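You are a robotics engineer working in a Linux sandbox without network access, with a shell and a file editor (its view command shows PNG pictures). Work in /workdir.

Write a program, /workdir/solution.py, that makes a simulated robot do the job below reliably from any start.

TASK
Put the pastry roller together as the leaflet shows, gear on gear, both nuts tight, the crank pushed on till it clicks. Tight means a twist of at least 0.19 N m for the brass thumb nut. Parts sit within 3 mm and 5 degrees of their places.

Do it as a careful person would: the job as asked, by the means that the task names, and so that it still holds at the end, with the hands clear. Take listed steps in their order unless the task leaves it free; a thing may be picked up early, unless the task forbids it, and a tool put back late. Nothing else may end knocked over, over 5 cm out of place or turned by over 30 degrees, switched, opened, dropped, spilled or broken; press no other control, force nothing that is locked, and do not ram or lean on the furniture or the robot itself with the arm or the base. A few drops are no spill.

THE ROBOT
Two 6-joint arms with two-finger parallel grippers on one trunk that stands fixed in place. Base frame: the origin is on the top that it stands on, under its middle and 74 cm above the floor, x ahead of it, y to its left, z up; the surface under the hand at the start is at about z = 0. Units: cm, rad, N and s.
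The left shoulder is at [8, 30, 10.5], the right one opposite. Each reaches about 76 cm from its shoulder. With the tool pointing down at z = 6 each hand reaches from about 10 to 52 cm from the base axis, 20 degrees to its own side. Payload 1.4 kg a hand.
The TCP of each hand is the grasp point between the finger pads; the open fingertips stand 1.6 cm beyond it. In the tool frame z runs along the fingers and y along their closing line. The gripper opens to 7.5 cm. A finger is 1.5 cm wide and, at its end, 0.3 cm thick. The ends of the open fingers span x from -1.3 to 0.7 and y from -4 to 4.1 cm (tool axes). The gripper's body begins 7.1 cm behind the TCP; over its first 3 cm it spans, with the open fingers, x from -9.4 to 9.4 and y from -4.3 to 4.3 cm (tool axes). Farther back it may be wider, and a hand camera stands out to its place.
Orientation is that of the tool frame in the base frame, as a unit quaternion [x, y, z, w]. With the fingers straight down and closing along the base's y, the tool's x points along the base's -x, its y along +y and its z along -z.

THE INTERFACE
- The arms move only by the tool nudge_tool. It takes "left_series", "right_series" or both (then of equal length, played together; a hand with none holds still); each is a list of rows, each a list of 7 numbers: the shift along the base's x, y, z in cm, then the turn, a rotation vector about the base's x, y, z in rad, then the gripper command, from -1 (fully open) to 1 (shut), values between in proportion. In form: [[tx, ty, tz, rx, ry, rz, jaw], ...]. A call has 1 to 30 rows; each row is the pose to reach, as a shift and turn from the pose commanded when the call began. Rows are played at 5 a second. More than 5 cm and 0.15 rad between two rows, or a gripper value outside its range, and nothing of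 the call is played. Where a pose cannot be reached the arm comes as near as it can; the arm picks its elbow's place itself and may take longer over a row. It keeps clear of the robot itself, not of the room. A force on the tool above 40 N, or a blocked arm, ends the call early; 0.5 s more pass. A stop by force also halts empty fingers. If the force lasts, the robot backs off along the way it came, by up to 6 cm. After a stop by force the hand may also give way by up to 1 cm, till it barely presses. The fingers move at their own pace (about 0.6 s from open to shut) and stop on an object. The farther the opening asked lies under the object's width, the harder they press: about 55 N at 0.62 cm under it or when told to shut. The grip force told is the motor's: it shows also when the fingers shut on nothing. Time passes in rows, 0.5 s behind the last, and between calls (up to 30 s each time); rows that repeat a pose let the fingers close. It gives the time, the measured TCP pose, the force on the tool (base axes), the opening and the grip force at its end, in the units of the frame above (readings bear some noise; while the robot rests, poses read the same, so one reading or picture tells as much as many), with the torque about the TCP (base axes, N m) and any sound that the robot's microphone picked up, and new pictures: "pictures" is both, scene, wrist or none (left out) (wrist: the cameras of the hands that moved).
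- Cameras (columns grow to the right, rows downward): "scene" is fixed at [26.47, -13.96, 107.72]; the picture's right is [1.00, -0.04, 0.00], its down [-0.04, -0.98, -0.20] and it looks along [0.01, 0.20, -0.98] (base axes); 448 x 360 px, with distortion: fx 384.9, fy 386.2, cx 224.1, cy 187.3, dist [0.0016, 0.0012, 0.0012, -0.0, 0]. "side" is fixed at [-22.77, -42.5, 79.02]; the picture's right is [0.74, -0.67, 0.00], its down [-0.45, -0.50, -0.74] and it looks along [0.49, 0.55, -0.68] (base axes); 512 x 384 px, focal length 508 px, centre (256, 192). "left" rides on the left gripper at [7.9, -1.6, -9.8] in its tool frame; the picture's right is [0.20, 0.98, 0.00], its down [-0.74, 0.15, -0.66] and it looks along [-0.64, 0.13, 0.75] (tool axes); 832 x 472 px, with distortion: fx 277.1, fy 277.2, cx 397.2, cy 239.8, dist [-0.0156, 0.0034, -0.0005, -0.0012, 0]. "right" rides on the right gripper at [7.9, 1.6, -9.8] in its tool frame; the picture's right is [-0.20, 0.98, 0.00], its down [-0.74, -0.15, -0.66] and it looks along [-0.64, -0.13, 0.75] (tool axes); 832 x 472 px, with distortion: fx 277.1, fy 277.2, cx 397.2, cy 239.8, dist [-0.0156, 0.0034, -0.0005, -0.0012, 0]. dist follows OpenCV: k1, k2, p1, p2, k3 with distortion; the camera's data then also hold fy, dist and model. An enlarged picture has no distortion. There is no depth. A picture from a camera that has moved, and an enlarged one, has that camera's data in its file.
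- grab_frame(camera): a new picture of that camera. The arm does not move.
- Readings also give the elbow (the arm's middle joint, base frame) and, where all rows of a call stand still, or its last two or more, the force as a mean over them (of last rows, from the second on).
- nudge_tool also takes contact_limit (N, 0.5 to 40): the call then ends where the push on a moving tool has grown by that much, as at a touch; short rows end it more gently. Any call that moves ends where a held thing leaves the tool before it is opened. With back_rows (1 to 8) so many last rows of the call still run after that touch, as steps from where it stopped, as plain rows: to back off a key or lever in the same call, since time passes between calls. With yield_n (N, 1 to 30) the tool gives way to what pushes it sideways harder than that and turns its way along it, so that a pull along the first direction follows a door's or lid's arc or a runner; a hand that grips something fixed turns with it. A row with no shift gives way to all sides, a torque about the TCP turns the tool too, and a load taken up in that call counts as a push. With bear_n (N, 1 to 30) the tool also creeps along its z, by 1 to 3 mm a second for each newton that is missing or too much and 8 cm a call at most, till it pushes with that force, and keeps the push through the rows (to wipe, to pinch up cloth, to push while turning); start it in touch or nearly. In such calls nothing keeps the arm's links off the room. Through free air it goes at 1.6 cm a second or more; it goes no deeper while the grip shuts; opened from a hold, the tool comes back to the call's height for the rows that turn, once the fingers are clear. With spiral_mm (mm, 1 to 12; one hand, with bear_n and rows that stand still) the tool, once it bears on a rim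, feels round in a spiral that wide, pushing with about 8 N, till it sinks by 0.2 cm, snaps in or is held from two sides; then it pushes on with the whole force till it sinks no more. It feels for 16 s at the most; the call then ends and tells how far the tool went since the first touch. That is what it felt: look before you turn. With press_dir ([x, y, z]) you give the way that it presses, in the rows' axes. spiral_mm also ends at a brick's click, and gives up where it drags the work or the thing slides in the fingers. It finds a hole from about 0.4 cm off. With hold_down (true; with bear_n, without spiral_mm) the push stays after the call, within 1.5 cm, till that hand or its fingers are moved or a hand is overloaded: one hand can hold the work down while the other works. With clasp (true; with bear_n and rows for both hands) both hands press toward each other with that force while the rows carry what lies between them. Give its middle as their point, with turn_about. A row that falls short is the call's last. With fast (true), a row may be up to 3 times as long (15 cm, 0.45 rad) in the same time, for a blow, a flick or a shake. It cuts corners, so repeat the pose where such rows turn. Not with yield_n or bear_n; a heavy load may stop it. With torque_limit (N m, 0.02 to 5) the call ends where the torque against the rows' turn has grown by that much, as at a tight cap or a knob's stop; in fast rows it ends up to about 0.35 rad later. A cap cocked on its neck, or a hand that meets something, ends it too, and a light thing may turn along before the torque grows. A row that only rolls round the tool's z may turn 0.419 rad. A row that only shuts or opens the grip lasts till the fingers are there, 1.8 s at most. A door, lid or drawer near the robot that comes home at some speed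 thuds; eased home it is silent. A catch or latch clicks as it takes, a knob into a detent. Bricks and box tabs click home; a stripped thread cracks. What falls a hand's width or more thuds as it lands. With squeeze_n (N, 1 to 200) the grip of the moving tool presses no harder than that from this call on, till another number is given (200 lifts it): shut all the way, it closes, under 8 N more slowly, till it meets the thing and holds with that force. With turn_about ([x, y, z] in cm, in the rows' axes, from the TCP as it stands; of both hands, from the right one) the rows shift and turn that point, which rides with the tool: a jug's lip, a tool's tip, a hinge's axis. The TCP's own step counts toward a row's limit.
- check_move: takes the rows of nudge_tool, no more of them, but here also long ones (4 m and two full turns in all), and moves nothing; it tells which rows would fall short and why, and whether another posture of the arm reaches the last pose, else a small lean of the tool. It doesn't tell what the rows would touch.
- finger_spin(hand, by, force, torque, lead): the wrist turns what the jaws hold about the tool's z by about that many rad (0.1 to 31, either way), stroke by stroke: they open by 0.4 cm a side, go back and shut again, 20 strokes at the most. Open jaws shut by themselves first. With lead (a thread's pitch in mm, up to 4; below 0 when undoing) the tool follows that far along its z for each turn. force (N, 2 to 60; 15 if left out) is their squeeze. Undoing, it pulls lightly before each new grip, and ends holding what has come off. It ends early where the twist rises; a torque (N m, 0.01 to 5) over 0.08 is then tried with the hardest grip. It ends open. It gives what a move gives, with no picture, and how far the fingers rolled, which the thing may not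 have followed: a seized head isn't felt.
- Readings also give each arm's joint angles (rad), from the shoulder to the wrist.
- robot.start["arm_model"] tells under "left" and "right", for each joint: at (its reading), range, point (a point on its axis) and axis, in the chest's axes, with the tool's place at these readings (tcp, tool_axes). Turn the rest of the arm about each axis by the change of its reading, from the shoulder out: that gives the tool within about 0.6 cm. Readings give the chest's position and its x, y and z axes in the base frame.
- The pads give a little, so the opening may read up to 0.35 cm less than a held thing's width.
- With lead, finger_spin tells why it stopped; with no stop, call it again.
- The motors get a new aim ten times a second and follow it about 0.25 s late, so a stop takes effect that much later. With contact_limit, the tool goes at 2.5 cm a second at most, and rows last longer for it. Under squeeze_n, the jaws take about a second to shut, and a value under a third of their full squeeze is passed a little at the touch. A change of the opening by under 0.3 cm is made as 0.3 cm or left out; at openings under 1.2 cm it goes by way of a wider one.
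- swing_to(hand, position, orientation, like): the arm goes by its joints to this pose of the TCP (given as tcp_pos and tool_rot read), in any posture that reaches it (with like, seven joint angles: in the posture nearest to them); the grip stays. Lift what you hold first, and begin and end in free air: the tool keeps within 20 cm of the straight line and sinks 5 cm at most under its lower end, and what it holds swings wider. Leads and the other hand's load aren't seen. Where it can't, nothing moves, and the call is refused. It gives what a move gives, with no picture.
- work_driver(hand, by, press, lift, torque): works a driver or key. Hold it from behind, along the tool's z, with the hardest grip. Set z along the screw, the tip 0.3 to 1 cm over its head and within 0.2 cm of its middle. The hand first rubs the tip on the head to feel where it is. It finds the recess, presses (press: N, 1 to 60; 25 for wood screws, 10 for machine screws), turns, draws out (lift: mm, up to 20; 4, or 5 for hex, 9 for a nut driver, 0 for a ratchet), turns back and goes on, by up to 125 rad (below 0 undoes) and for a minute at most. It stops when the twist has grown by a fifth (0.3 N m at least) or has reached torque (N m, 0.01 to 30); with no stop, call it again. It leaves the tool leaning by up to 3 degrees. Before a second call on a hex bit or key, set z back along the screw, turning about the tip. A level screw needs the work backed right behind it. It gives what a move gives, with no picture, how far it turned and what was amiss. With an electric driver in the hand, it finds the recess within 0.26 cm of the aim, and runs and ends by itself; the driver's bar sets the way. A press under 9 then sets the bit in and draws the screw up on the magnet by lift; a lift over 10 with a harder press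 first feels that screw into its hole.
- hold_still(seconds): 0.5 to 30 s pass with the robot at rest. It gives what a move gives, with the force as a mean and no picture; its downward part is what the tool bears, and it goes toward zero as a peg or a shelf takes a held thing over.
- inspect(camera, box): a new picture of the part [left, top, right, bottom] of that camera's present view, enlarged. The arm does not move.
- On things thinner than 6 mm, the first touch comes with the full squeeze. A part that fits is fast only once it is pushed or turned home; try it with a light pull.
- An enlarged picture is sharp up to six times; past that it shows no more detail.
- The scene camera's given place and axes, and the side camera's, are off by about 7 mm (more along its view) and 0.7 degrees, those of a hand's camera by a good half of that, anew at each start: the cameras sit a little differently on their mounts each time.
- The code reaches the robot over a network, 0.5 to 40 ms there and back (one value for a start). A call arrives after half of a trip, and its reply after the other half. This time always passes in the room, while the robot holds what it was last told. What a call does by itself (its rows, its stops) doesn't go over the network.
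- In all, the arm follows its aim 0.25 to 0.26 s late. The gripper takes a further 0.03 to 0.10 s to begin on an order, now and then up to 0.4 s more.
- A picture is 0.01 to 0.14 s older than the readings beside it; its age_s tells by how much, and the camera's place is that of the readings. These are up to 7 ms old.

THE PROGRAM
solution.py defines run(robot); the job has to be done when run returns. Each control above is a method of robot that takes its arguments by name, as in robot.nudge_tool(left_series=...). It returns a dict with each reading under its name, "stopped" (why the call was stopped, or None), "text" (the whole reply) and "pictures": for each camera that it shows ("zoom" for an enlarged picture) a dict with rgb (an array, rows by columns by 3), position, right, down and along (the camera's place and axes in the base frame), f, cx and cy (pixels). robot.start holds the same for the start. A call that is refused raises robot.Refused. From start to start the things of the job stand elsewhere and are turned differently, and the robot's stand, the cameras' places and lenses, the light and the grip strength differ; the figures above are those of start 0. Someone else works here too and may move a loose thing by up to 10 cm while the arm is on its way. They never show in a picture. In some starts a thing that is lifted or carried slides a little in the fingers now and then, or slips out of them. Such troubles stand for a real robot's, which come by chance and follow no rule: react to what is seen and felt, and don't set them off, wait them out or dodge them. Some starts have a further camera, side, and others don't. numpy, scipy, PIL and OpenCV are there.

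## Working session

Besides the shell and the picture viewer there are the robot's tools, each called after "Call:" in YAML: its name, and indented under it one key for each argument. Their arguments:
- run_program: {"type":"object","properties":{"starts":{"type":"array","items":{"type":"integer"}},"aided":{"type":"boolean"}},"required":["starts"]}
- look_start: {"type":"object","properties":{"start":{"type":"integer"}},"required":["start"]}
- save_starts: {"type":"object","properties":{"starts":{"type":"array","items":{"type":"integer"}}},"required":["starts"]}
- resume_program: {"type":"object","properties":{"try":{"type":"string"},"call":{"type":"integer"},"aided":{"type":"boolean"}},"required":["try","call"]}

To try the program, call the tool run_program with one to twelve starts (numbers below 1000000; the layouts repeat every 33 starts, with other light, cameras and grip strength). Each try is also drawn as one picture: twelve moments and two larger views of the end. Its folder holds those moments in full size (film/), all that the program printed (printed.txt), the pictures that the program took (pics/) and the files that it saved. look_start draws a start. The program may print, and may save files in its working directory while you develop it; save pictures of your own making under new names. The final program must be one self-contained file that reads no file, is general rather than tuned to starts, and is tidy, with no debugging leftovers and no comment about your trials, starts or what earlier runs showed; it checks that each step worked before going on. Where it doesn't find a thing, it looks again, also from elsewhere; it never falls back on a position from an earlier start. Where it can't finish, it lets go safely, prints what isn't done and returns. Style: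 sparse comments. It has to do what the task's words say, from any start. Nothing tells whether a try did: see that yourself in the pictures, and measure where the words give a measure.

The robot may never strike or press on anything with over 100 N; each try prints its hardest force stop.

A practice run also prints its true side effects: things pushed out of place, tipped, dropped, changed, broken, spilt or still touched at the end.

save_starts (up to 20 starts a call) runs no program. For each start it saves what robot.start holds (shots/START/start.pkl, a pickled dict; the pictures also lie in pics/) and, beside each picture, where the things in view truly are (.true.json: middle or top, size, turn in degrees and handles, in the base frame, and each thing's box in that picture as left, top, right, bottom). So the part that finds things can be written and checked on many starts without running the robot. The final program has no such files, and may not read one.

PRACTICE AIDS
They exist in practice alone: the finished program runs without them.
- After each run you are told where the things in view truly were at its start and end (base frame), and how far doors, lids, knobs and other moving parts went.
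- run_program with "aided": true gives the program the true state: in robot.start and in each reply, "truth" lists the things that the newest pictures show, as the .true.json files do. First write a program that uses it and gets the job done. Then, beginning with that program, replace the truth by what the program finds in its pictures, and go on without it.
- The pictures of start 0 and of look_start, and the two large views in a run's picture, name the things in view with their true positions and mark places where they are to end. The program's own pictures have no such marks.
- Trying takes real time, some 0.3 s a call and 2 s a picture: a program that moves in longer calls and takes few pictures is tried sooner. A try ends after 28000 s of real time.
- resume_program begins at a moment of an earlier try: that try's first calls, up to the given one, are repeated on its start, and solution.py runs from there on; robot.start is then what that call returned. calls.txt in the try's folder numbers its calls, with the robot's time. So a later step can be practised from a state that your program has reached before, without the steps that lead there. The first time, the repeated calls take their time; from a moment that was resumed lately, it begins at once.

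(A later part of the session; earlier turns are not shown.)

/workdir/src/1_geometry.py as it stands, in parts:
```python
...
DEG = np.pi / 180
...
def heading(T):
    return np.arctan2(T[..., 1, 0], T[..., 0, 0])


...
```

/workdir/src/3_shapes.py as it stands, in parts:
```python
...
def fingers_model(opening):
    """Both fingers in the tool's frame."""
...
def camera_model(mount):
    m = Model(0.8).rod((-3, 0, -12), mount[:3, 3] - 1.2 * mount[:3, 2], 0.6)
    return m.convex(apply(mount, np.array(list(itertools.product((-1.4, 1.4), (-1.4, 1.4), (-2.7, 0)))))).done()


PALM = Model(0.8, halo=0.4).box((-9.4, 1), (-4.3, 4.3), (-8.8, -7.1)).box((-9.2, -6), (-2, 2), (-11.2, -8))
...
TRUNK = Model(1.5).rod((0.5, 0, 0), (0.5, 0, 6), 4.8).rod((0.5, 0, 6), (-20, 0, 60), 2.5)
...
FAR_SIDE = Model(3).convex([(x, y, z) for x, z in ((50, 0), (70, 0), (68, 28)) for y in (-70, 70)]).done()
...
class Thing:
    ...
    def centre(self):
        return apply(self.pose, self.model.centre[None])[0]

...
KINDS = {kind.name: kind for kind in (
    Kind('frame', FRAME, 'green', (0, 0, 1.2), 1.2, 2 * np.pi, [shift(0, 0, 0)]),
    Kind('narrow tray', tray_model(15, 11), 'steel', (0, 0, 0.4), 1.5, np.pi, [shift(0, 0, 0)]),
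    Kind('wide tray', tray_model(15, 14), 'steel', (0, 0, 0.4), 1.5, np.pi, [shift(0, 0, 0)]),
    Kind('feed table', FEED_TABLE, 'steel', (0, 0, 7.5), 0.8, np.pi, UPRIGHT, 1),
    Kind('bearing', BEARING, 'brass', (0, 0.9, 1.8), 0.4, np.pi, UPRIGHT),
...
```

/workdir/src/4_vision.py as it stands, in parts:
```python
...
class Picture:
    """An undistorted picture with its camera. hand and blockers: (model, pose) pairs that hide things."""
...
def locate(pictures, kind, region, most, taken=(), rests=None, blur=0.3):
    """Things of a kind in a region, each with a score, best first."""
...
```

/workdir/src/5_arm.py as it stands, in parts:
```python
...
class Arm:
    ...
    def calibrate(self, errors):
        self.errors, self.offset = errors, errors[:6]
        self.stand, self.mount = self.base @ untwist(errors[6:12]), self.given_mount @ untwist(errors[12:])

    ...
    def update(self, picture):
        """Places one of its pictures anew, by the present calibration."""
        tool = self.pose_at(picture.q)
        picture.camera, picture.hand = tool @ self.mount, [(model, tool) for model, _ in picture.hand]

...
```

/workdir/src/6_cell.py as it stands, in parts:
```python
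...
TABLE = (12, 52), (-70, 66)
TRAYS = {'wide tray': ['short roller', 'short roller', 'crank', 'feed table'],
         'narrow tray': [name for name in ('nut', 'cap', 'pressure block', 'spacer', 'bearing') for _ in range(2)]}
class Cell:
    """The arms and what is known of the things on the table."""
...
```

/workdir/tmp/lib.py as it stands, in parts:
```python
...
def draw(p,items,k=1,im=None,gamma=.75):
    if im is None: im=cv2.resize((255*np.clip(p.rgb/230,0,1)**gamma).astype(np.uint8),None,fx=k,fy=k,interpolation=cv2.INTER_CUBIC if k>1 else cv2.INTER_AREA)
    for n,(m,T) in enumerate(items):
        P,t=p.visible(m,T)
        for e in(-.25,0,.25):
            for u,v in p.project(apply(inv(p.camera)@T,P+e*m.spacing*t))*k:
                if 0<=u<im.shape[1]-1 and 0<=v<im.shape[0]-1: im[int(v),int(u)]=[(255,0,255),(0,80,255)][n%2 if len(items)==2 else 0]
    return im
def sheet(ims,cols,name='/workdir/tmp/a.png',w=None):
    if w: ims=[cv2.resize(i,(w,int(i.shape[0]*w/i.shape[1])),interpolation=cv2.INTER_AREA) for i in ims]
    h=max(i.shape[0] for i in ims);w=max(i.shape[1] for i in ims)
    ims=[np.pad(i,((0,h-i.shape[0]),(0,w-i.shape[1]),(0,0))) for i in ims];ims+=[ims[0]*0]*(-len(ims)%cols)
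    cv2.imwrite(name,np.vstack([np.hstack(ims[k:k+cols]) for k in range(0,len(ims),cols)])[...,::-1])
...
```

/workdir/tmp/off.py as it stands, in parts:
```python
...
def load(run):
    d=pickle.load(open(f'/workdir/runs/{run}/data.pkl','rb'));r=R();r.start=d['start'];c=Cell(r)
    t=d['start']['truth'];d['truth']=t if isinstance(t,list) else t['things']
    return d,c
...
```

```bash
cd /workdir && cat src/5_arm.py
```

```text
# -------------------------------------------------------------------- arms

class Arm:
    """One arm. Joint angles are as the motors read them; poses are true ones, by the calibration."""

    def __init__(self, cell, side):
        self.cell, self.side = cell, side
        self.sign = 1 if side == 'left' else -1
        start = cell.robot.start
        self.base = shift(np.array(start['chest position']).round(1) * [1, 1, 0] + [6, 30 * self.sign, 0])
        self.take(start)
        view = Picture(start['pictures'][side])
        self.lens = view.f, view.c, view.size
        self.given_mount = inv(forward(self.base, self.q)) @ view.camera
        self.white = np.median(view.rgb[-70:, 330:470].reshape(-1, 3), 0)
        self.housing = camera_model(self.given_mount)
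        self.sightings, self.finger_sighting = [], None
        self.calibrate(np.zeros(18))
        self.postures = np.random.default_rng(0).uniform([-1.4, -1, -1, 0.3, -1.1, -1.95], [1.4, 0.8, 1, 1.45, 1.1, 1.95],
                                                         (80000, 6))
        self.eyes, self.used = forward(self.base, self.postures) @ self.given_mount, []
        self.goal, self.aim = self.q.copy(), self.q.copy()
        self.lead, self.trim = np.zeros(6), np.zeros(6)
        self.width, self.held, self.grip = min(self.opening, 7.5), None, None

    def calibrate(self, errors):
        self.errors, self.offset = errors, errors[:6]
        self.stand, self.mount = self.base @ untwist(errors[6:12]), self.given_mount @ untwist(errors[12:])

    def take(self, reply):
        self.reading = {key[len(self.side) + 1:]: value for key, value in reply.items() if key.startswith(self.side)}
        self.q = inverse(self.base, pose(Rotation.from_quat(self.reading['tool_rot']).as_matrix(),
                                         self.reading['tcp_pos']))
        self.opening = self.reading['opening']

    def links(self, q):
        return chain(self.stand, q + self.offset + FLEX * gravity_torque(chain(self.base, q)))

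    def pose_at(self, q):
        return self.links(q)[..., 6, :, :]

    def joints_for(self, T):
        q = inverse(self.stand, T) - self.offset
        return q - FLEX * gravity_torque(chain(self.base, q))

    def nearest(self, T):
        """Joint angles that reach the position of T, leaning the tool as far as the limits demand."""
        for _ in range(8):
            q = np.clip(self.joints_for(T), LOW + 0.04, HIGH - 0.04)
            T = pose(self.pose_at(q)[..., :3, :3], T[..., :3, 3])
        return q

    @property
    def tool(self):
        return self.pose_at(self.q)

    @property
    def camera(self):
        return self.tool @ self.mount

    def hand(self, tools, opening=None):
        opening = self.opening if opening is None else opening
        return [(fingers_model(round(opening * 10) / 10), tools), (PALM, tools), (self.housing, tools)]

    def body(self, q, opening=None, load=True):
        links = self.links(q)
        tools = links[..., 6, :, :]
        parts = self.hand(tools, opening) + [(ARM_LINKS[i], links[..., i, :, :]) for i in (1, 2, 3)]
        return parts + ([(self.held.model, tools @ self.grip)] if self.held and load else [])

    def gaps(self, q, opening=None, ignore=(), load=True, most=2.0):
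        """For each posture, the least gap to the things, the table and the robot itself."""
        body, other = self.body(q, opening, load), self.cell.other(self)
        rest = other.body(other.q) + [(ARM_LINKS[0], other.stand)]
        return np.minimum.reduce([clearance(body, self.cell.things(ignore), most), clearance(body, rest, most + 3) - 3,
                                  clearance(body[:3], [(ARM_LINKS[0], self.stand)], most)])

    # Moving

    def yielding(self, q, point, force, torque=(0, 0, 0)):
        """How far the aims must lie beyond the joints to exert a force at a point, and a torque."""
        J = jacobian(self.links(q), point)
        return np.einsum('...wj,...w->...j', J, np.concatenate(np.broadcast_arrays(force, torque), -1)) / STIFFNESS

    def play(self, path, extra=0.0, lead=True, **options):
        """Plays joint angles as rows, aiming ahead for friction and weight. Returns the last reply."""
        path, aims = np.atleast_2d(path), []
        for q in path:
            self.lead = np.clip(self.lead + 3 * (q - self.goal), -FRICTION_LAG, FRICTION_LAG) * lead
            self.goal = q
            aims.append(q + self.lead + self.trim)
        aims = aims + np.zeros_like(path) + extra
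        if self.held:
            centres = apply(self.pose_at(path) @ self.grip, self.held.model.centre[None])[:, 0]
            aims += self.yielding(path, centres, self.held.kind.weight * Z)
        aims = np.clip(aims, LOW + 0.003, HIGH - 0.003)
        steps = np.diff(forward(self.base, np.vstack([self.aim, aims])), axis=0)
        parts = np.maximum(norm(steps[:, :3, 3]) / 4.5, norm(steps[:, :3, :3].reshape(-1, 9)) / 0.18).astype(int) + 1
        aims = np.vstack([np.linspace(a, b, n + 1)[1:] for a, b, n in zip(np.vstack([self.aim, aims]), aims, parts)])
        while len(aims):
            now, poses = forward(self.base, self.aim), forward(self.base, aims[:30])
            turns = rotvec(poses[:, :3, :3] @ now[:3, :3].T)
            n = np.argmax(np.r_[norm(turns), 9] > 2.2)
            rows = np.c_[poses[:, :3, 3] - now[:3, 3], turns, np.full(len(poses), 1 - self.width / 3.75)][:n]
            reply = self.cell.call('nudge_tool', **{self.side + '_series': rows.tolist()}, **options)
            self.aim, aims = aims[n - 1], aims[n:]
            if reply['stopped']:
                self.forget_aim()
                break
        return reply

    def forget_aim(self):
        self.goal, self.aim, self.lead = self.q.copy(), self.q + self.trim, np.zeros(6)

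    def settle(self, q=None, extra=0.0):
        """Comes to rest with a dying tremble, which centres the joints in their friction and backlash."""
        q = self.goal if q is None else q
        swing = np.linspace(FRICTION_LAG + [0.007, 0, 0, 0.002, 0.006, 0.006], 0.5 * FRICTION_LAG, 17)
        swing *= np.cos(np.arange(17) * np.pi / 2)[:, None]
        return self.play([q] * 19, extra + np.pad(swing, ((1, 1), (0, 0))), lead=False)

    def paced(self, corners, step):
        """Rows along joint-space corners, about step cm apart, starting and ending gently."""
        fine = np.vstack([np.linspace(a, b, 12)[:-1] for a, b in zip(corners, corners[1:])] + [corners[-1]])
        moves = np.diff(forward(self.base, fine), axis=0)
        lengths = np.maximum(norm(moves[:, :3, 3]), 24 * norm(moves[:, :3, :3].reshape(-1, 9)))
        way = np.r_[0, np.cumsum(np.maximum(lengths, 25 * np.abs(np.diff(fine, axis=0)).max(1)) + 1e-6)]
        n = int(way[-1] / step + 1.9)
        pace = np.minimum(np.minimum(np.arange(1, n + 1), np.arange(n, 0, -1)), 2.5)
        return np.array([np.interp(np.cumsum(pace) / pace.sum() * way[-1], way, joint) for joint in fine.T]).T

    def line(self, T, step=1.0, hold=1, **options):
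        """Moves the tool straight to a pose."""
        corners = self.nearest(between(self.pose_at(self.goal), T, np.linspace(0, 1, 7)[1:]))
        path = self.paced(np.vstack([self.goal, corners]), step)
        return self.play(np.vstack([path] + [path[-1]] * hold), **options)

    def raised(self, q, height):
        T = self.pose_at(q)
        return self.nearest(shift(0, 0, max(0, height - T[2, 3])) @ T)

    def travel(self, q, ignore=()):
        """Moves to joint angles along a way that keeps clear of everything."""
        ends = np.array([self.goal, q])
        opening = max(self.opening, self.width)
        tips, room = self.pose_at(ends)[:, :3, 3], self.gaps(ends, opening, ignore)
        random = np.random.default_rng(0)
        nodes = list(ends) + [self.raised(end, z) for end in ends for z in (12, 21, 29)]
        nodes += [self.raised(ends[0] + share * (ends[1] - ends[0]) + random.normal(0, 0.3, 6), 27)
                  for share in random.random(14)]

        @functools.cache
        def free(i, j):
            path = self.paced(np.array([nodes[i], nodes[j]]), 1.5)
            places = self.pose_at(path)[:, :3, 3]
            away = norm(places[:, None] - tips)
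            high = places[:, 2] >= np.minimum((tips[:, 2] - 1 + 0.3 * away).min(1), 11)
            needed = np.minimum((room - 0.15 + 0.2 * away).min(1), 1.8)
            return high.all() and np.all(self.gaps(path, opening, ignore) >= needed)

        ways = [(0, *via, 1) for n in range(3) for via in itertools.permutations(range(2, len(nodes)), n)]
        ways.sort(key=lambda way: sum(norm(nodes[i] - nodes[j]) + 0.05 for i, j in zip(way, way[1:])))
        for way in ways:
            if free(*way[:2]) and free(*way[-2:]) and free(*way[len(way) // 2 - 1:][:2]):
                path = self.paced(np.array([nodes[i] for i in way]), 2.4 if self.held else 3.4)
                reply = self.play(np.vstack([path, q]))
                if reply['stopped'] and not self.held:
                    raise Failed(f'the {self.side} arm was stopped: {reply["stopped"]}')
                return reply
        raise Failed(f'no free way for the {self.side} arm')

    def park(self):
        q = np.array([1.0 * self.sign, -0.3, -0.05, 1.35, 0, 0])
        if norm(q - self.goal) > 0.1:
            self.travel(q)

    def jaws(self, width, **options):
        self.width = float(np.clip(width, 0, 7.5))
        return self.play([self.goal] * 3, **options)

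    # Seeing

    def look(self, points=None, margin=0.0):
        """A picture of the hand's camera; with points, enlarged on them with a margin in cm."""
        if points is None:
            data = self.cell.call('grab_frame', camera=self.side)['pictures'][self.side]
        else:
            f, c, size = self.lens
            local = apply(inv(self.camera), np.atleast_2d(points))
            depth = np.maximum(local[:, 2:], 3)
            low = (f * (local[:, :2] - margin) / depth + c).min(0).clip(0, size - 40)
            high = (f * (local[:, :2] + margin) / depth + c).max(0).clip(low + 30, size)
            box = [int(edge) for edge in (*low, *high)]
            data = self.cell.call('inspect', camera=self.side, box=box)['pictures']['zoom']
        picture = Picture(data, self.camera, self.hand(self.tool)[:2], self.white)
        picture.arm, picture.q = self, self.q
        return picture

    def update(self, picture):
        """Places one of its pictures anew, by the present calibration."""
        tool = self.pose_at(picture.q)
        picture.camera, picture.hand = tool @ self.mount, [(model, tool) for model, _ in picture.hand]

    def face(self, points, near, far, variety=0.0):
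        """Goes where the camera, near to far away, sees points well; variety favours postures not used before."""
        rays = points.mean(0) - self.eyes[:, :3, 3]
        aimed = np.sum(self.eyes[:, :3, 2] * unit(rays), 1) > 0.8
        picks = np.flatnonzero(aimed & (norm(rays) > near) & (norm(rays) < far) & (unit(rays)[:, 2] < -0.45))
        q, cameras = self.postures[picks], self.eyes[picks]
        local = apply(inv(cameras), points)
        u, v = np.moveaxis(local[..., :2] / np.maximum(local[..., 2:], 0.1), -1, 0)
        beside_fingers = np.abs(u) > 0.25 + 0.7 * v + self.width / 12 * (v > -0.25)
        free = (np.abs(u) < 1.2) & (v > -0.7) & (v < 0.4) & (beside_fingers | (v < -0.25))
        sight = np.mean(free * (cameras[:, None, 2, 3] - points[:, 2]) * near / norm(local) ** 2, 1) * free.mean(1)
        novelty = norm(q[:, None] - self.postures[self.used])
        novelty += norm(cameras[:, None, :3, 3] - self.eyes[self.used, :3, 3]) / 12
        score = sight + variety * novelty.min(1, initial=4) * (sight > 0.2) - 0.02 * norm(q - self.goal)
        order = np.argsort(-score)[:400]
        order = order[self.gaps(q[order], most=2.5) >= 2.5] if len(order) else order
        if not len(order):
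            raise Failed(f'no view for the {self.side} camera')
        self.used.append(picks[order[0]])
        self.travel(q[order[0]])
        self.settle()
```

```bash
cd /workdir && cat src/6_cell.py tmp/dev_base.py tmp/dev_run.py tmp/lib.py
```

```text
# ---------------------------------------------------------------- the cell

TABLE = (12, 52), (-70, 66)
TRAYS = {'wide tray': ['short roller', 'short roller', 'crank', 'feed table'],
         'narrow tray': [name for name in ('nut', 'cap', 'pressure block', 'spacer', 'bearing') for _ in range(2)]}


class Cell:
    """The arms and what is known of the things on the table."""

    def __init__(self, robot):
        self.robot = robot
        self.arms = [Arm(self, 'left'), Arm(self, 'right')]
        self.frame, self.trays, self.parts, self.fixtures = None, [], [], [TRUNK, UNSEEN]

    def call(self, name, **arguments):
        reply = getattr(self.robot, name)(**arguments)
        if 'left_tcp_pos' in reply:
            for arm in self.arms:
                arm.take(reply)
        return reply

    def other(self, arm):
        return self.arms[arm is self.arms[0]]

    def things(self, ignore=()):
        """The model and pose of all that stands on the table."""
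        ignore = [None, *ignore] + [arm.held for arm in self.arms]
        return [(model, np.eye(4)) for model in self.fixtures] + [
            (thing.model, thing.pose) for thing in [self.frame] + self.trays + self.parts if thing not in ignore]

    # Calibration: joint offsets, the arms' stands and the cameras' mounts, from the fingers and the frame

    def sight_fingers(self, arm):
        tips = np.array([(0, side * y, z) for side in (-1, 1) for y, z in ((4, 1.6), (5, -3))])
        picture, model = arm.look(apply(arm.tool, tips), 1.2), fingers_model(round(arm.opening, 1))
        picture.camera, picture.hand = arm.given_mount, []
        spread = spread_of(0.4, 0.4 * DEG, arm.mount[:3, 3])
        T = capture([picture], model, np.eye(4), spread, 0.3)
        T, told, found = fit([picture], model, T, spread, 0.15, np.eye(4))
        if found > 0.5:
            arm.finger_sighting = inv(arm.given_mount) @ T, weight_of(told, 0.04, 0.3 * DEG)
            arm.width = 0.0

    def sight_frame(self, picture):
        """Looks for the frame in one picture whose camera may be some degrees off."""
        picture.arm.update(picture)
        known = picture.arm.sightings
        region = np.add.outer(self.frame.pose[:2, 3], (-6, 6)) if known else TABLE
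        results = [(0, None, None)]
        for T in ([self.frame.pose] if known else []) + search([picture], KINDS['frame'], region, 4):
            spread = spread_of(0.4, 2.5 * DEG, (inv(T) @ picture.camera)[:3, 3]) + spread_of(0.5, 1.5 * DEG)
            T = capture([picture], FRAME, T, spread, 0.7, 400)
            for reach in (0.7, 0.3):
                T, told, found = fit([picture], FRAME, T, 16 * spread, reach)
            results.append((found * min(1, evidence(picture, FRAME, T[None], 0.2)[2, 0] / 0.6), T, told))
            if known and results[-1][0] > 0.5:
                break
        found, T, told = max(results, key=lambda result: result[0])
        if found > 0.45:
            picture.arm.sightings.append((picture.q, inv(picture.camera) @ T, weight_of(told, 0.04, 0.12 * DEG)))
            self.frame = self.frame or Thing(KINDS['frame'], T)
            self.calibrate()

    def calibrate(self):
        def misses(x):
            rows = [(x[:36].reshape(2, 18) / ERROR_SIZES).ravel()]
            for arm, errors in zip(self.arms, x[:36].reshape(2, 18)):
                arm.calibrate(errors)
                if arm.finger_sighting:
                    rows.append(arm.finger_sighting[1] @ twist(inv(arm.mount @ arm.finger_sighting[0])))
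                if arm.sightings:
                    q, seen, weights = map(np.array, zip(*arm.sightings))
                    off = twist(inv(arm.pose_at(q) @ arm.mount @ seen) @ flat(*x[36:]))
                    rows.append(np.einsum('nij,nj->ni', weights, off).ravel())
            return np.concatenate(rows)

        x = np.r_[self.arms[0].errors, self.arms[1].errors, self.frame.pose[:2, 3], heading(self.frame.pose)]
        for loss in ('soft_l1', 'cauchy'):
            x = least_squares(misses, x, loss=loss, f_scale=2, x_scale='jac', max_nfev=25).x
        self.frame.pose = flat(*x[36:])
        misses(x)

    # Survey

    def survey(self):
        for arm in self.arms:
            arm.line(shift(0, 0, max(2, 22 - arm.tool[2, 3])) @ arm.tool, 2.5)
        for arm in self.arms:
            arm.park()
        pictures = self.look_over(0)
        for _ in range(2):
            pictures += [] if self.frame else self.look_over(0.2)
        if not self.frame:
            raise Failed('the frame was not found')
        for arm in self.arms:
            for _ in range(12):
                if len(arm.sightings) < 7 or not arm.finger_sighting:
                    arm.face(thinned(self.frame.points, 30), 24, 38, 0.4)
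                    if not arm.finger_sighting:
                        self.sight_fingers(arm)
                    self.sight_frame(arm.look(self.frame.points if arm.sightings else None, 2))
            arm.park()
            if len(arm.sightings) < 4:
                raise Failed(f'the {arm.side} camera could not make out the frame')
        for picture in pictures:
            picture.arm.update(picture)
        self.find_parts(pictures)
        self.fixtures = [TRUNK, FAR_SIDE]

    def look_over(self, variety):
        pictures = []
        for arm in self.arms:
            for y in (48, 26, 6):
                spots = grid((18, 50), (y - 18, y + 19), 6) * [1, arm.sign]
                arm.face(np.c_[spots, np.ones(len(spots))], 34, 48, variety)
                if not arm.finger_sighting:
                    self.sight_fingers(arm)
                    arm.settle()
                pictures.append(arm.look())
            arm.park()
        for picture in pictures[::-1]:
            self.sight_frame(picture)
        return pictures

    def nearer(self, point):
        return min(self.arms, key=lambda arm: norm(arm.stand[:2, 3] - point[:2]))

    def view(self, region, count):
        """Pictures of a region of the table from fresh viewpoints."""
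        spots = grid(*region, 5)
        points = np.vstack([np.c_[spots, np.full(len(spots), z)] for z in (0, 5)])
        arm, pictures = self.nearer(region.mean(1)), []
        self.other(arm).park()
        for _ in range(count):
            arm.face(points, 30, 45, 0.08)
            pictures.append(arm.look(points, 3))
        return pictures

    def find_parts(self, overviews):
        for name, contents in TRAYS.items():
            trays = locate(overviews, KINDS[name], ((22, 44), TABLE[1]), 4, [self.frame] + self.trays, blur=0.5)
            self.trays += [tray for tray in trays[:1] if tray.score > 0.55]
            region = around(trays[0].points, 0) if trays else np.array(TABLE)
            pictures, wanted = [], list(contents)
            for margin in (0, 5, 12, 40):
                region = np.clip(region + [-margin, margin], *np.array(TABLE).T[..., None])
                pictures += self.view(region, 2) + (overviews if margin == 12 else [])
                wanted = [name for name in wanted if not self.find(KINDS[name], pictures, region)]
                if not wanted:
                    break
            else:
                raise Failed(f'not found: {", ".join(wanted)}')
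            if 'short roller' in contents:
                rollers = [part for part in self.parts if part.kind.name == 'short roller']
                longer = max(rollers, key=lambda part: merit(pictures, AXLE_END, part.pose[None], 0.2)[0])
                longer.kind, longer.model = KINDS['long roller'], LONG_ROLLER

    def find(self, kind, pictures, region):
        known = [self.frame] + self.parts
        for thing in locate(pictures, kind, region, 6, known):
            if thing.score > kind.least and not any(other.covers(thing.centre) for other in known):
                self.parts.append(thing)
                return True
        return False


# ---- development only
import pickle, time, os, traceback
np.set_printoptions(precision=2, suppress=True, linewidth=200)
NAMES={'brass bearing':'bearing','spacer block':'spacer','pressure block':'pressure block','long-axle roller':'long roller','short-axle roller':'short roller','feed table':'feed table','cheek cap':'cap','crank':'crank','brass thumb nut':'nut','dough roller frame':'frame'}
LOG = {'calls': 0, 'time': 0.0, 'pics': [], 'truth': None}
_call, _look = Cell.call, Arm.look
def call(self, name, **kw):
    r = _call(self, name, **kw); LOG['calls'] += 1; LOG['time'] = r.get('time', LOG['time'])
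    for k, p in (r.get('pictures') or {}).items(): LOG['last'] = p
    if r.get('truth'): LOG['truth'] = r['truth']
    if r.get('stopped') or 'ound' in str(r.get('text'))and 'sound' in str(r.get('text')).lower(): say('  !', name, r.get('stopped'), [l for l in r['text'].split('\n') if 'sound' in l.lower()])
    return r
def look(self, *a, **k):
    p = _look(self, *a, **k); n = len(LOG['pics']); LOG['pics'].append(n); p.number = LOG['calls']
    os.makedirs('shots', exist_ok=True)
    d = dict(LOG['last']); d['rgb'] = cv2.imencode('.png', np.asarray(d['rgb'], np.uint8))[1]
    pickle.dump(dict(data=d, side=self.side, q=self.q, opening=self.opening, camera=self.camera, tool=self.tool, white=self.white, truth=LOG['last'] and LOG['truth'],
        held=self.held and (self.held.kind.name, self.grip), things=[(t.kind.name, t.pose) for t in [self.cell.frame] + self.cell.parts if t and t is not self.held]), open('shots/%04d.pkl' % LOG['calls'], 'wb'))
    return p
Cell.call, Arm.look = call, look
def say(*a): print('[%d %.0fs]' % (LOG['calls'], LOG['time']), *a, flush=True)
def save(c, name=''):
    th = lambda t: {**{k: v for k, v in t.__dict__.items() if k not in ('kind', 'model')}, 'kind': t.kind.name}
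    keep = 'errors goal aim lead trim width grip white given_mount used lens base'.split()
    st = dict(frame=th(c.frame), trays=[th(t) for t in c.trays], parts=[th(t) for t in c.parts], calls=LOG['calls'],
              arms=[{**{k: getattr(a, k) for k in keep}, 'q': a.q, 'opening': a.opening, 'held': a.held and c.parts.index(a.held)} for a in c.arms])
    pickle.dump(st, open('state_%d.pkl' % LOG['calls'], 'wb')); say('saved', name)
def restore(robot, path):
    st = pickle.load(open(path, 'rb')); now = robot.start
    class Fake: start = pickle.load(open('/workdir/shots/0/start.pkl', 'rb'))
    c = Cell(Fake); c.robot = robot; c.fixtures = [TRUNK, FAR_SIDE]; LOG['calls'] = st['calls']
    def th(d):
        t = Thing(KINDS[d['kind']], d['pose']); t.__dict__.update({k: v for k, v in d.items() if k != 'kind'}); return t
    c.frame, c.trays, c.parts = th(st['frame']), [th(d) for d in st['trays']], [th(d) for d in st['parts']]
    for a, d in zip(c.arms, st['arms']):
        a.__dict__.update(d); a.calibrate(a.errors); a.held = None if d['held'] is None else c.parts[d['held']]
        a.housing = camera_model(a.given_mount); a.finger_sighting = True
    return c

def run(robot):
    c = Cell(robot); t0 = time.process_time()
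    try:
        c.survey()
    finally:
        save(c); say('cpu', time.process_time() - t0, [len(a.sightings) for a in c.arms], c.frame.pose[:2, 3], round(heading(c.frame.pose) / DEG, 1))
        print(' '.join(f'{t.kind.name[:5]}{t.centre[:2].round(0).astype(int)}{t.score:.2f}' for t in c.trays + c.parts))
import pickle,sys,os,time,glob
for f in sorted(glob.glob('/workdir/src/[1-6]_*.py')): exec(compile(open(f).read(),f,'exec'))
np.set_printoptions(precision=3,suppress=True,linewidth=200)
Model.halo=getattr(Model,'halo',.05)
def draw(p,items,k=1,im=None,gamma=.75):
    if im is None: im=cv2.resize((255*np.clip(p.rgb/230,0,1)**gamma).astype(np.uint8),None,fx=k,fy=k,interpolation=cv2.INTER_CUBIC if k>1 else cv2.INTER_AREA)
    for n,(m,T) in enumerate(items):
        P,t=p.visible(m,T)
        for e in(-.25,0,.25):
            for u,v in p.project(apply(inv(p.camera)@T,P+e*m.spacing*t))*k:
                if 0<=u<im.shape[1]-1 and 0<=v<im.shape[0]-1: im[int(v),int(u)]=[(255,0,255),(0,80,255)][n%2 if len(items)==2 else 0]
    return im
def sheet(ims,cols,name='/workdir/tmp/a.png',w=None):
    if w: ims=[cv2.resize(i,(w,int(i.shape[0]*w/i.shape[1])),interpolation=cv2.INTER_AREA) for i in ims]
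    h=max(i.shape[0] for i in ims);w=max(i.shape[1] for i in ims)
    ims=[np.pad(i,((0,h-i.shape[0]),(0,w-i.shape[1]),(0,0))) for i in ims];ims+=[ims[0]*0]*(-len(ims)%cols)
    cv2.imwrite(name,np.vstack([np.hstack(ims[k:k+cols]) for k in range(0,len(ims),cols)])[...,::-1])
def bundle(views,build,par,free,reaches,prior=.3):
    """views: dicts(pics,T,spread[,prior]); build(par,view)->Model"""
    par0=dict(par);nv=len(views)
    for reach in reaches:
        rows=[];cache={}
        for vi,v in enumerate(views):
            v.setdefault('prior',v['T'].copy())
            for p in v['pics']:
                key=getattr(p,'key',0)
                if key not in cache: cache[key]=(build(par,key),[build({**par,k:par[k]+1e-6},key) for k in free])
                m,ms=cache[key];T=v['T'];eye=(inv(T)@p.camera)[:3,3]
                e=edge_equations(p,m,T,reach)
                if e is None: continue
                allp,_=outline(m.edges,eye);P,_=p.visible(m,T)
                from scipy.spatial import cKDTree
                D=[]
                for m2 in ms:
                    q,_=outline(m2.edges,eye);d,i=cKDTree(q).query(P);dp=(q[i]-P)/1e-6;dp[d>1e-4]=0;D.append(np.sum(dp*e[0][:,:3],1))
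                J=np.zeros((len(P),6*nv+len(free)));J[:,6*vi:6*vi+6]=e[0]
                if free: J[:,6*nv:]=np.array(D).T
                rows.append((J,e[1],e[2]))
        J,r,c=map(np.concatenate,zip(*rows));B=np.zeros((J.shape[1],)*2);off=np.zeros(J.shape[1])
        for vi,v in enumerate(views): B[6*vi:6*vi+6,6*vi:6*vi+6]=np.linalg.inv(v['spread']);off[6*vi:6*vi+6]=twist(inv(v['prior'])@v['T'])
        for j,k in enumerate(free): B[6*nv+j,6*nv+j]=1/prior**2;off[6*nv+j]=par[k]-par0[k]
        x=np.zeros(len(off))
        for width in(6,4,3,2,2,2):
            w=c/(1+((r-J@x)/width)**2)**2;H=J.T*w@J+B;x=np.linalg.solve(H,J.T*w@r-B@off)
        for vi,v in enumerate(views): v['T']=v['T']@untwist(x[6*vi:6*vi+6])
        for j,k in enumerate(free): par[k]+=x[6*nv+j]
    sd=np.sqrt(np.diag(np.linalg.inv(H)))[6*nv:]
    print('med',np.median(np.abs(r[c>0])).round(2),'found',(w.sum()/c.sum()).round(2),' '.join(f'{k}={par[k]:.3f}±{s:.3f}' for k,s in zip(free,sd)))
```

View /workdir/start0/pics/000_side.png

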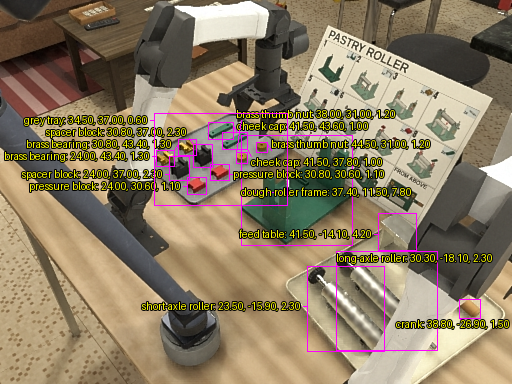

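```bash
cd /workdir && ls runs runs/013_start0 runs/013_start29 && cat runs/013_start0/printed.txt && cat runs/013_start29/printed.txt && cat tmp/off.py && cat shots/0/pics/*scene*.true.json | head -c 2500
```

```text
runs:
002_start1
004_start0
005_start0
006_start0
007_start2
007_start9
008_start0
009_start0
009_start18
010_start0
010_start18
010_start25
010_start6
011_start1
011_start12
011_start21
011_start29
011_start5
011_start6
012_start5
012_start6
013_start0
013_start29

runs/013_start0:
calls.txt
film
film.png
pics
printed.txt
shots
solution.py
state_89.pkl

runs/013_start29:
calls.txt
film
film.png
pics
printed.txt
shots
solution.py
state_129.pkl
[89 284s] saved 
[89 284s] cpu 40.477290177 [7, 7] [37.68 11.91] -178.8
wide [ 32 -18]0.84 narro[34 38]1.05 long [ 31 -18]0.81 short[ 24 -16]0.80 crank[ 39 -27]0.66 feed [ 42 -14]0.77 nut[38 31]0.97 nut[45 32]0.96 cap[42 38]1.00 cap[42 44]0.98 press[31 31]0.90 press[24 31]0.89 space[24 37]0.84 space[31 37]0.83 beari[24 44]0.64 beari[31 44]0.57
[129 496s] saved 
[129 496s] cpu 166.91621610800001 [7, 7] [ 29.5  -17.62] -38.5
wide [34  6]0.74 narro[26 31]0.66 short[59  3]0.57 feed [47  2]0.49 long [51 -5]0.48 crank[ 39 -57]0.51 nut[34 43]0.54 nut[31 15]0.67 cap[40 15]0.83 beari[23 15]0.71 cap[41  9]0.83 press[24  2]0.71 press[31  2]0.63 space[24  8]0.75 space[30  8]0.75
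Traceback (most recent call last):
  File "solution.py", line 1132, in run
    c.survey()
    ~~~~~~~~^^
  File "solution.py", line 1030, in survey
    self.find_parts(pictures)
    ~~~~~~~~~~~~~~~^^^^^^^^^^
  File "solution.py", line 1075, in find_parts
    raise Failed(f'not found: {", ".join(wanted)}')
<run_path>.Failed: not found: bearing
exec(open('/workdir/tmp/lib.py').read())
RUNS=['010_start0','010_start18','010_start6','010_start25','011_start1','011_start5','011_start6','011_start12','011_start21','011_start29','012_start5','012_start6']
class R: pass
def load(run):
    d=pickle.load(open(f'/workdir/runs/{run}/data.pkl','rb'));r=R();r.start=d['start'];c=Cell(r)
    t=d['start']['truth'];d['truth']=t if isinstance(t,list) else t['things']
    return d,c
def pic(c,p):
    a=c.arms[p['side']=='right'];a.q,a.opening=p['q'],p['opening']
    P=Picture(p['data'],a.camera,a.hand(a.tool)[:2],a.white);P.arm,P.q,P.opening=a,a.q,a.opening
    return P
def loadcal(run):
    d,c=load(run);E,W,S,F=pickle.load(open(f'/workdir/tmp/cal_{run}.pkl','rb'))
    for a,e in zip(c.arms,E): a.calibrate(e)
    c.frame=Thing(KINDS['frame'],W);tr=[t for t in d['truth'] if 'frame' in t['name']][0]
    d['fix']=W@inv(flat(*tr['centre'][:2],tr['yaw']*DEG))
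    return d,c,[pic(c,p) for p in d['pics'] if p['tag']=='over']
NAMES={'brass bearing':'bearing','spacer block':'spacer','pressure block':'pressure block','long-axle roller':'long roller','short-axle roller':'short roller','feed table':'feed table','cheek cap':'cap','crank':'crank','brass thumb nut':'nut','dough roller frame':'frame'}
def true_things(truth,fix=np.eye(4)):
    out=[]
    for t in truth:
        if t['name'] not in NAMES: continue
        k=KINDS[NAMES[t['name']]];yaw=t['yaw']*DEG
        if 'roller' in k.name: yaw=(yaw+np.pi/2) if np.sin(yaw+np.pi/2)<0 else yaw-np.pi/2
        if k.name=='crank': yaw=yaw+np.pi/2*0
        T=flat(*t['centre'][:2],yaw)@k.rests[0];c=k.model.centre*[1,1,0]
        out.append(Thing(k,fix@T@shift(-c)))
    return out
{"time_s": 0.0, "things": [{"name": "dough roller frame", "centre": [37.4, 11.5, 7.8], "size": [21.0, 14.0, 15.6], "yaw": -179.0, "tilt": 0, "foot_top_z": [0.0, 15.6], "box": [222, 150, 303, 203]}, {"name": "brass bearing", "centre": [24.0, 43.4, 1.3], "size": [2.7, 3.4, 1.8], "yaw": -90.0, "tilt": 0, "foot_top_z": [0.4, 2.2], "box": [202, 68, 214, 79]}, {"name": "brass bearing", "centre": [30.8, 43.4, 1.3], "size": [2.7, 3.4, 1.8], "yaw": -90.0, "tilt": 0, "foot_top_z": [0.4, 2.2], "box": [225, 67, 237, 79]}, {"name": "spacer block", "centre": [24.0, 37.0, 2.3], "size": [2.7, 3.4, 3.8], "yaw": -90.0, "tilt": 0, "foot_top_z": [0.4, 4.2], "box": [202, 85, 215, 100]}, {"name": "spacer block", "centre": [30.8, 37.0, 2.3], "size": [2.7, 3.4, 3.8], "yaw": -90.0, "tilt": 0, "foot_top_z": [0.4, 4.2], "box": [226, 85, 238, 99]}, {"name": "pressure block", "centre": [24.0, 30.6, 1.1], "size": [2.7, 3.4, 1.4], "yaw": -90.0, "tilt": 0, "foot_top_z": [0.4, 1.9], "box": [204, 109, 216, 120]}, {"name": "pressure block", "centre":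 [30.8, 30.6, 1.1], "size": [2.7, 3.4, 1.4], "yaw": -90.0, "tilt": 0, "foot_top_z": [0.4, 1.9], "box": [227, 108, 239, 119]}, {"name": "long-axle roller", "centre": [30.3, -18.1, 2.3], "size": [3.6, 3.6, 23.4], "yaw": 172.0, "tilt": 90, "foot_top_z": [0.5, 4.1], "box": [232, 240, 252, 332]}, {"name": "short-axle roller", "centre": [23.5, -15.9, 2.3], "size": [3.6, 3.6, 21.0], "yaw": 171.0, "tilt": 90, "foot_top_z": [0.4, 4.1], "box": [206, 238, 226, 320]}, {"name": "feed table", "centre": [41.5, -14.1, 4.2], "size": [12.0, 4.2, 7.5], "yaw": -98.0, "tilt": 0, "foot_top_z": [0.4, 7.9], "box": [272, 243, 295, 294]}, {"name": "cheek cap", "centre": [41.5, 43.6, 1.0], "size": [1.8, 7.0, 1.1], "yaw": -90.0, "tilt": 0, "foot_top_z": [0.4, 1.5], "box": [254, 68, 267, 75]}, {"name": "cheek cap", "centre": [41.5, 37.8, 1.0], "size": [1.8, 7.0, 1.1], "yaw": -90.0, "tilt": 0, "foot_top_z": [0.4, 1.5], "box": [256, 88, 268, 93]}, {"name": "crank", "centre": [38.8, -26.9, 1.5], "size": [6.6, 2.2, 7.0], "yaw": -8.0, "tilt": 90, "foot_top_z": [0.4, 2.6], "box": [263, 303, 288, 334]}, {"name": "brass thumb nut", "centre": [38.0, 31.0, 1.2], "size": [2.6, 2.6, 1.6], "yaw": -90.0, "tilt": 0, "foot_top_z": [0.4, 2.0], "box": [253, 105, 262, 115]}, {"name": "brass thumb nut", "centre": [44.5, 31.0, 1.2], "size": [2.6, 2.6, 1.6], "yaw": -90.0, "tilt": 0, "foot_top_z": [0.4, 2.0]}, {"name": "grey tray", "centre": [34.5, 37.0, 0.6], "size": [22.0, 30.0, 1.2], "yaw": -9
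```

```bash
cd /workdir && cat > tmp/off2.py <<'EOF'
exec(open('/workdir/tmp/lib.py').read())
class Fake: start = pickle.load(open('/workdir/shots/0/start.pkl', 'rb'))
def state(path):
    st = pickle.load(open(path, 'rb'))
    c = Cell(Fake); c.fixtures = [TRUNK, FAR_SIDE]
    def th(d):
        t = Thing(KINDS[d['kind']], d['pose']); t.__dict__.update({k: v for k, v in d.items() if k != 'kind'}); return t
    c.frame, c.trays, c.parts = th(st['frame']), [th(d) for d in st['trays']], [th(d) for d in st['parts']]
    for a, d in zip(c.arms, st['arms']):
        a.__dict__.update(d); a.calibrate(a.errors); a.held = None if d['held'] is None else c.parts[d['held']]
        a.housing = camera_model(a.given_mount)
    return c
def shot(path, c=None):
    s = pickle.load(open(path, 'rb')); d = dict(s['data']); d['rgb'] = cv2.imdecode(d['rgb'], -1)
    p = Picture(d, s['camera'], [(fingers_model(round(s['opening'], 1)), s['tool']), (PALM, s['tool'])], s['white']); p.s = s; p.q = s['q']
    if c: p.arm = c.arms[s['side'] == 'right']; p.arm.update(p)
    return p
def laststate(run): return sorted(glob.glob(f'/workdir/runs/{run}/state_*.pkl'), key=lambda f: int(f.split('_')[-1][:-4]))
EOF
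cat > tmp/t1.py <<'EOF'
exec(open('/workdir/tmp/off2.py').read())
for run in ['013_start29','013_start0']:
    c=state(laststate(run)[-1])
    ps=[shot(f,c) for f in sorted(glob.glob(f'/workdir/runs/{run}/shots/*.pkl'))]
    ov=[p for p in ps if p.s['data'].get('dist') is not None][:6]
    for name in TRAYS:
        t0=time.time()
        tr=locate(ov,KINDS[name],((22,44),TABLE[1]),5,[c.frame],blur=.5)
        print(run,name,[(t.centre[:2].round(0).tolist(),round(heading(t.pose)/DEG),round(t.score,2)) for t in tr],time.time()-t0)
    if '29' in run: sheet([draw(p,[]) for p in ov],3,w=420)
EOF
OMP_NUM_THREADS=1 python tmp/t1.py; python - <<'EOF'
import json,glob
for s in range(33):
    t=json.load(open(glob.glob(f'/workdir/shots/{s}/pics/*scene*.true.json')[0]))['things']
    print(s,[(x['name'][:5],x['centre'][:2],x['yaw']) for x in t if 'tray' in x['name'] or 'frame' in x['name']], sorted(set(x['name'] for x in t)-{'dough roller frame','brass bearing','spacer block','pressure block','long-axle roller','short-axle roller','feed table','cheek cap','crank','brass thumb nut','grey tray','cream tray'}))
EOF
```

```text
013_start29 wide tray [([34.0, 6.0], 0, np.float64(0.74)), ([33.0, -48.0], 170, np.float64(0.74)), ([34.0, 11.0], 2, np.float64(0.68)), ([36.0, -49.0], 164, np.float64(0.63)), ([33.0, 4.0], 89, np.float64(0.62))] 3.433830976486206
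013_start29 narrow tray [([34.0, 8.0], 2, np.float64(0.98)), ([34.0, 8.0], 2, np.float64(0.97)), ([34.0, 8.0], 2, np.float64(0.97)), ([34.0, 8.0], -178, np.float64(0.96)), ([24.0, 31.0], 1, np.float64(0.64))] 3.195260763168335
013_start0 wide tray [([32.0, -18.0], 172, np.float64(0.85)), ([34.0, 34.0], -1, np.float64(0.85)), ([32.0, -18.0], 82, np.float64(0.73)), ([34.0, 34.0], 91, np.float64(0.71)), ([34.0, 41.0], 2, np.float64(0.68))] 3.5030815601348877
013_start0 narrow tray [([34.0, 38.0], 0, np.float64(1.05)), ([34.0, 38.0], 1, np.float64(1.04)), ([34.0, 37.0], 1, np.float64(1.01)), ([34.0, 37.0], -180, np.float64(1.01)), ([28.0, -17.0], 84, np.float64(0.77))] 3.0945963859558105
0 [('dough', [37.4, 11.5], -179.0), ('grey ', [34.5, 37.0], -90.0)] []
1 [('dough', [36.3, 10.4], -46.0), ('grey ', [33.7, 37.8], -91.0)] []
2 [('dough', [28.1, 9.4], 47.0), ('grey ', [34.3, 36.1], -90.0)] []
3 [('dough', [32.0, 10.5], 144.0), ('grey ', [34.5, 37.0], -90.0)] []
4 [('dough', [25.6, 9.0], -123.0), ('grey ', [33.3, 36.0], -90.0)] []
5 [('dough', [27.8, -20.5], -38.0)] ['roller leaflet']
6 [('dough', [35.9, 18.8], 19.0), ('cream', [32.9, -11.7], -86.0)] []
7 [('dough', [30.1, -17.3], 153.0), ('cream', [31.0, -48.9], -95.0)] []
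8 [('dough', [36.8, 15.4], 10.0), ('grey ', [33.7, 36.7], -90.0)] []
9 [('dough', [31.4, 8.7], 141.0), ('grey ', [33.6, 37.1], -94.0)] []
10 [('dough', [37.5, 10.8], -2.0), ('grey ', [34.5, 37.0], -90.0)] []
11 [('dough', [34.9, 9.3], -59.0), ('grey ', [33.6, 36.4], -91.0)] []
12 [('dough', [29.8, -17.5], 161.0)] ['yellow t-shirt']
13 [('dough', [35.5, 15.4], -5.0), ('grey ', [32.9, 37.0], -90.0)] []
14 [('dough', [36.2, 9.4], -73.0), ('grey ', [33.9, 36.3], -92.0), ('cream', [32.9, -20.1], -92.0)] []
15 [('dough', [28.5, -19.0], -36.0)] ['roller leaflet']
16 [('dough', [34.7, 5.8], 15.0), ('grey ', [34.5, 37.0], -90.0)] []
17 [('dough', [36.4, 15.1], 9.0), ('grey ', [34.5, 37.0], -90.0)] []
18 [('dough', [36.2, -20.1], 141.0)] ['roller leaflet']
19 [('dough', [35.8, 12.3], -36.0), ('grey ', [34.5, 37.0], -90.0)] []
20 [('dough', [29.3, -19.1], -10.0)] ['yellow t-shirt']
21 [('dough', [33.3, 9.5], 157.0), ('grey ', [33.6, 36.1], -95.0)] []
22 [('dough', [29.4, 7.3], 100.0), ('grey ', [33.9, 37.4], -87.0)] []
23 [('dough', [35.9, 11.4], 68.0), ('grey ', [34.5, 37.0], -90.0)] []
24 [('dough', [29.4, 9.9], 179.0), ('grey ', [34.5, 37.0], -90.0)] []
25 [('dough', [37.1, 10.3], -113.0), ('grey ', [33.8, 37.2], -92.0)] []
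26 [('dough', [30.9, 10.8], 67.0), ('grey ', [34.5, 37.0], -90.0)] []
27 [('dough', [27.9, -19.5], -40.0), ('cream', [31.2, -50.0], -92.0)] []
28 [('dough', [27.5, 10.0], -139.0), ('grey ', [34.5, 37.0], -90.0)] []
29 [('dough', [29.0, -18.7], -40.0)] ['roller leaflet']
30 [('dough', [33.3, 8.7], 108.0), ('grey ', [34.5, 37.0], -90.0)] []
31 [('dough', [31.4, 8.4], 96.0), ('grey ', [33.1, 36.5], -94.0)] []
32 [('dough', [33.6, 12.7], 21.0), ('grey ', [33.7, 37.6], -93.0)] []
```

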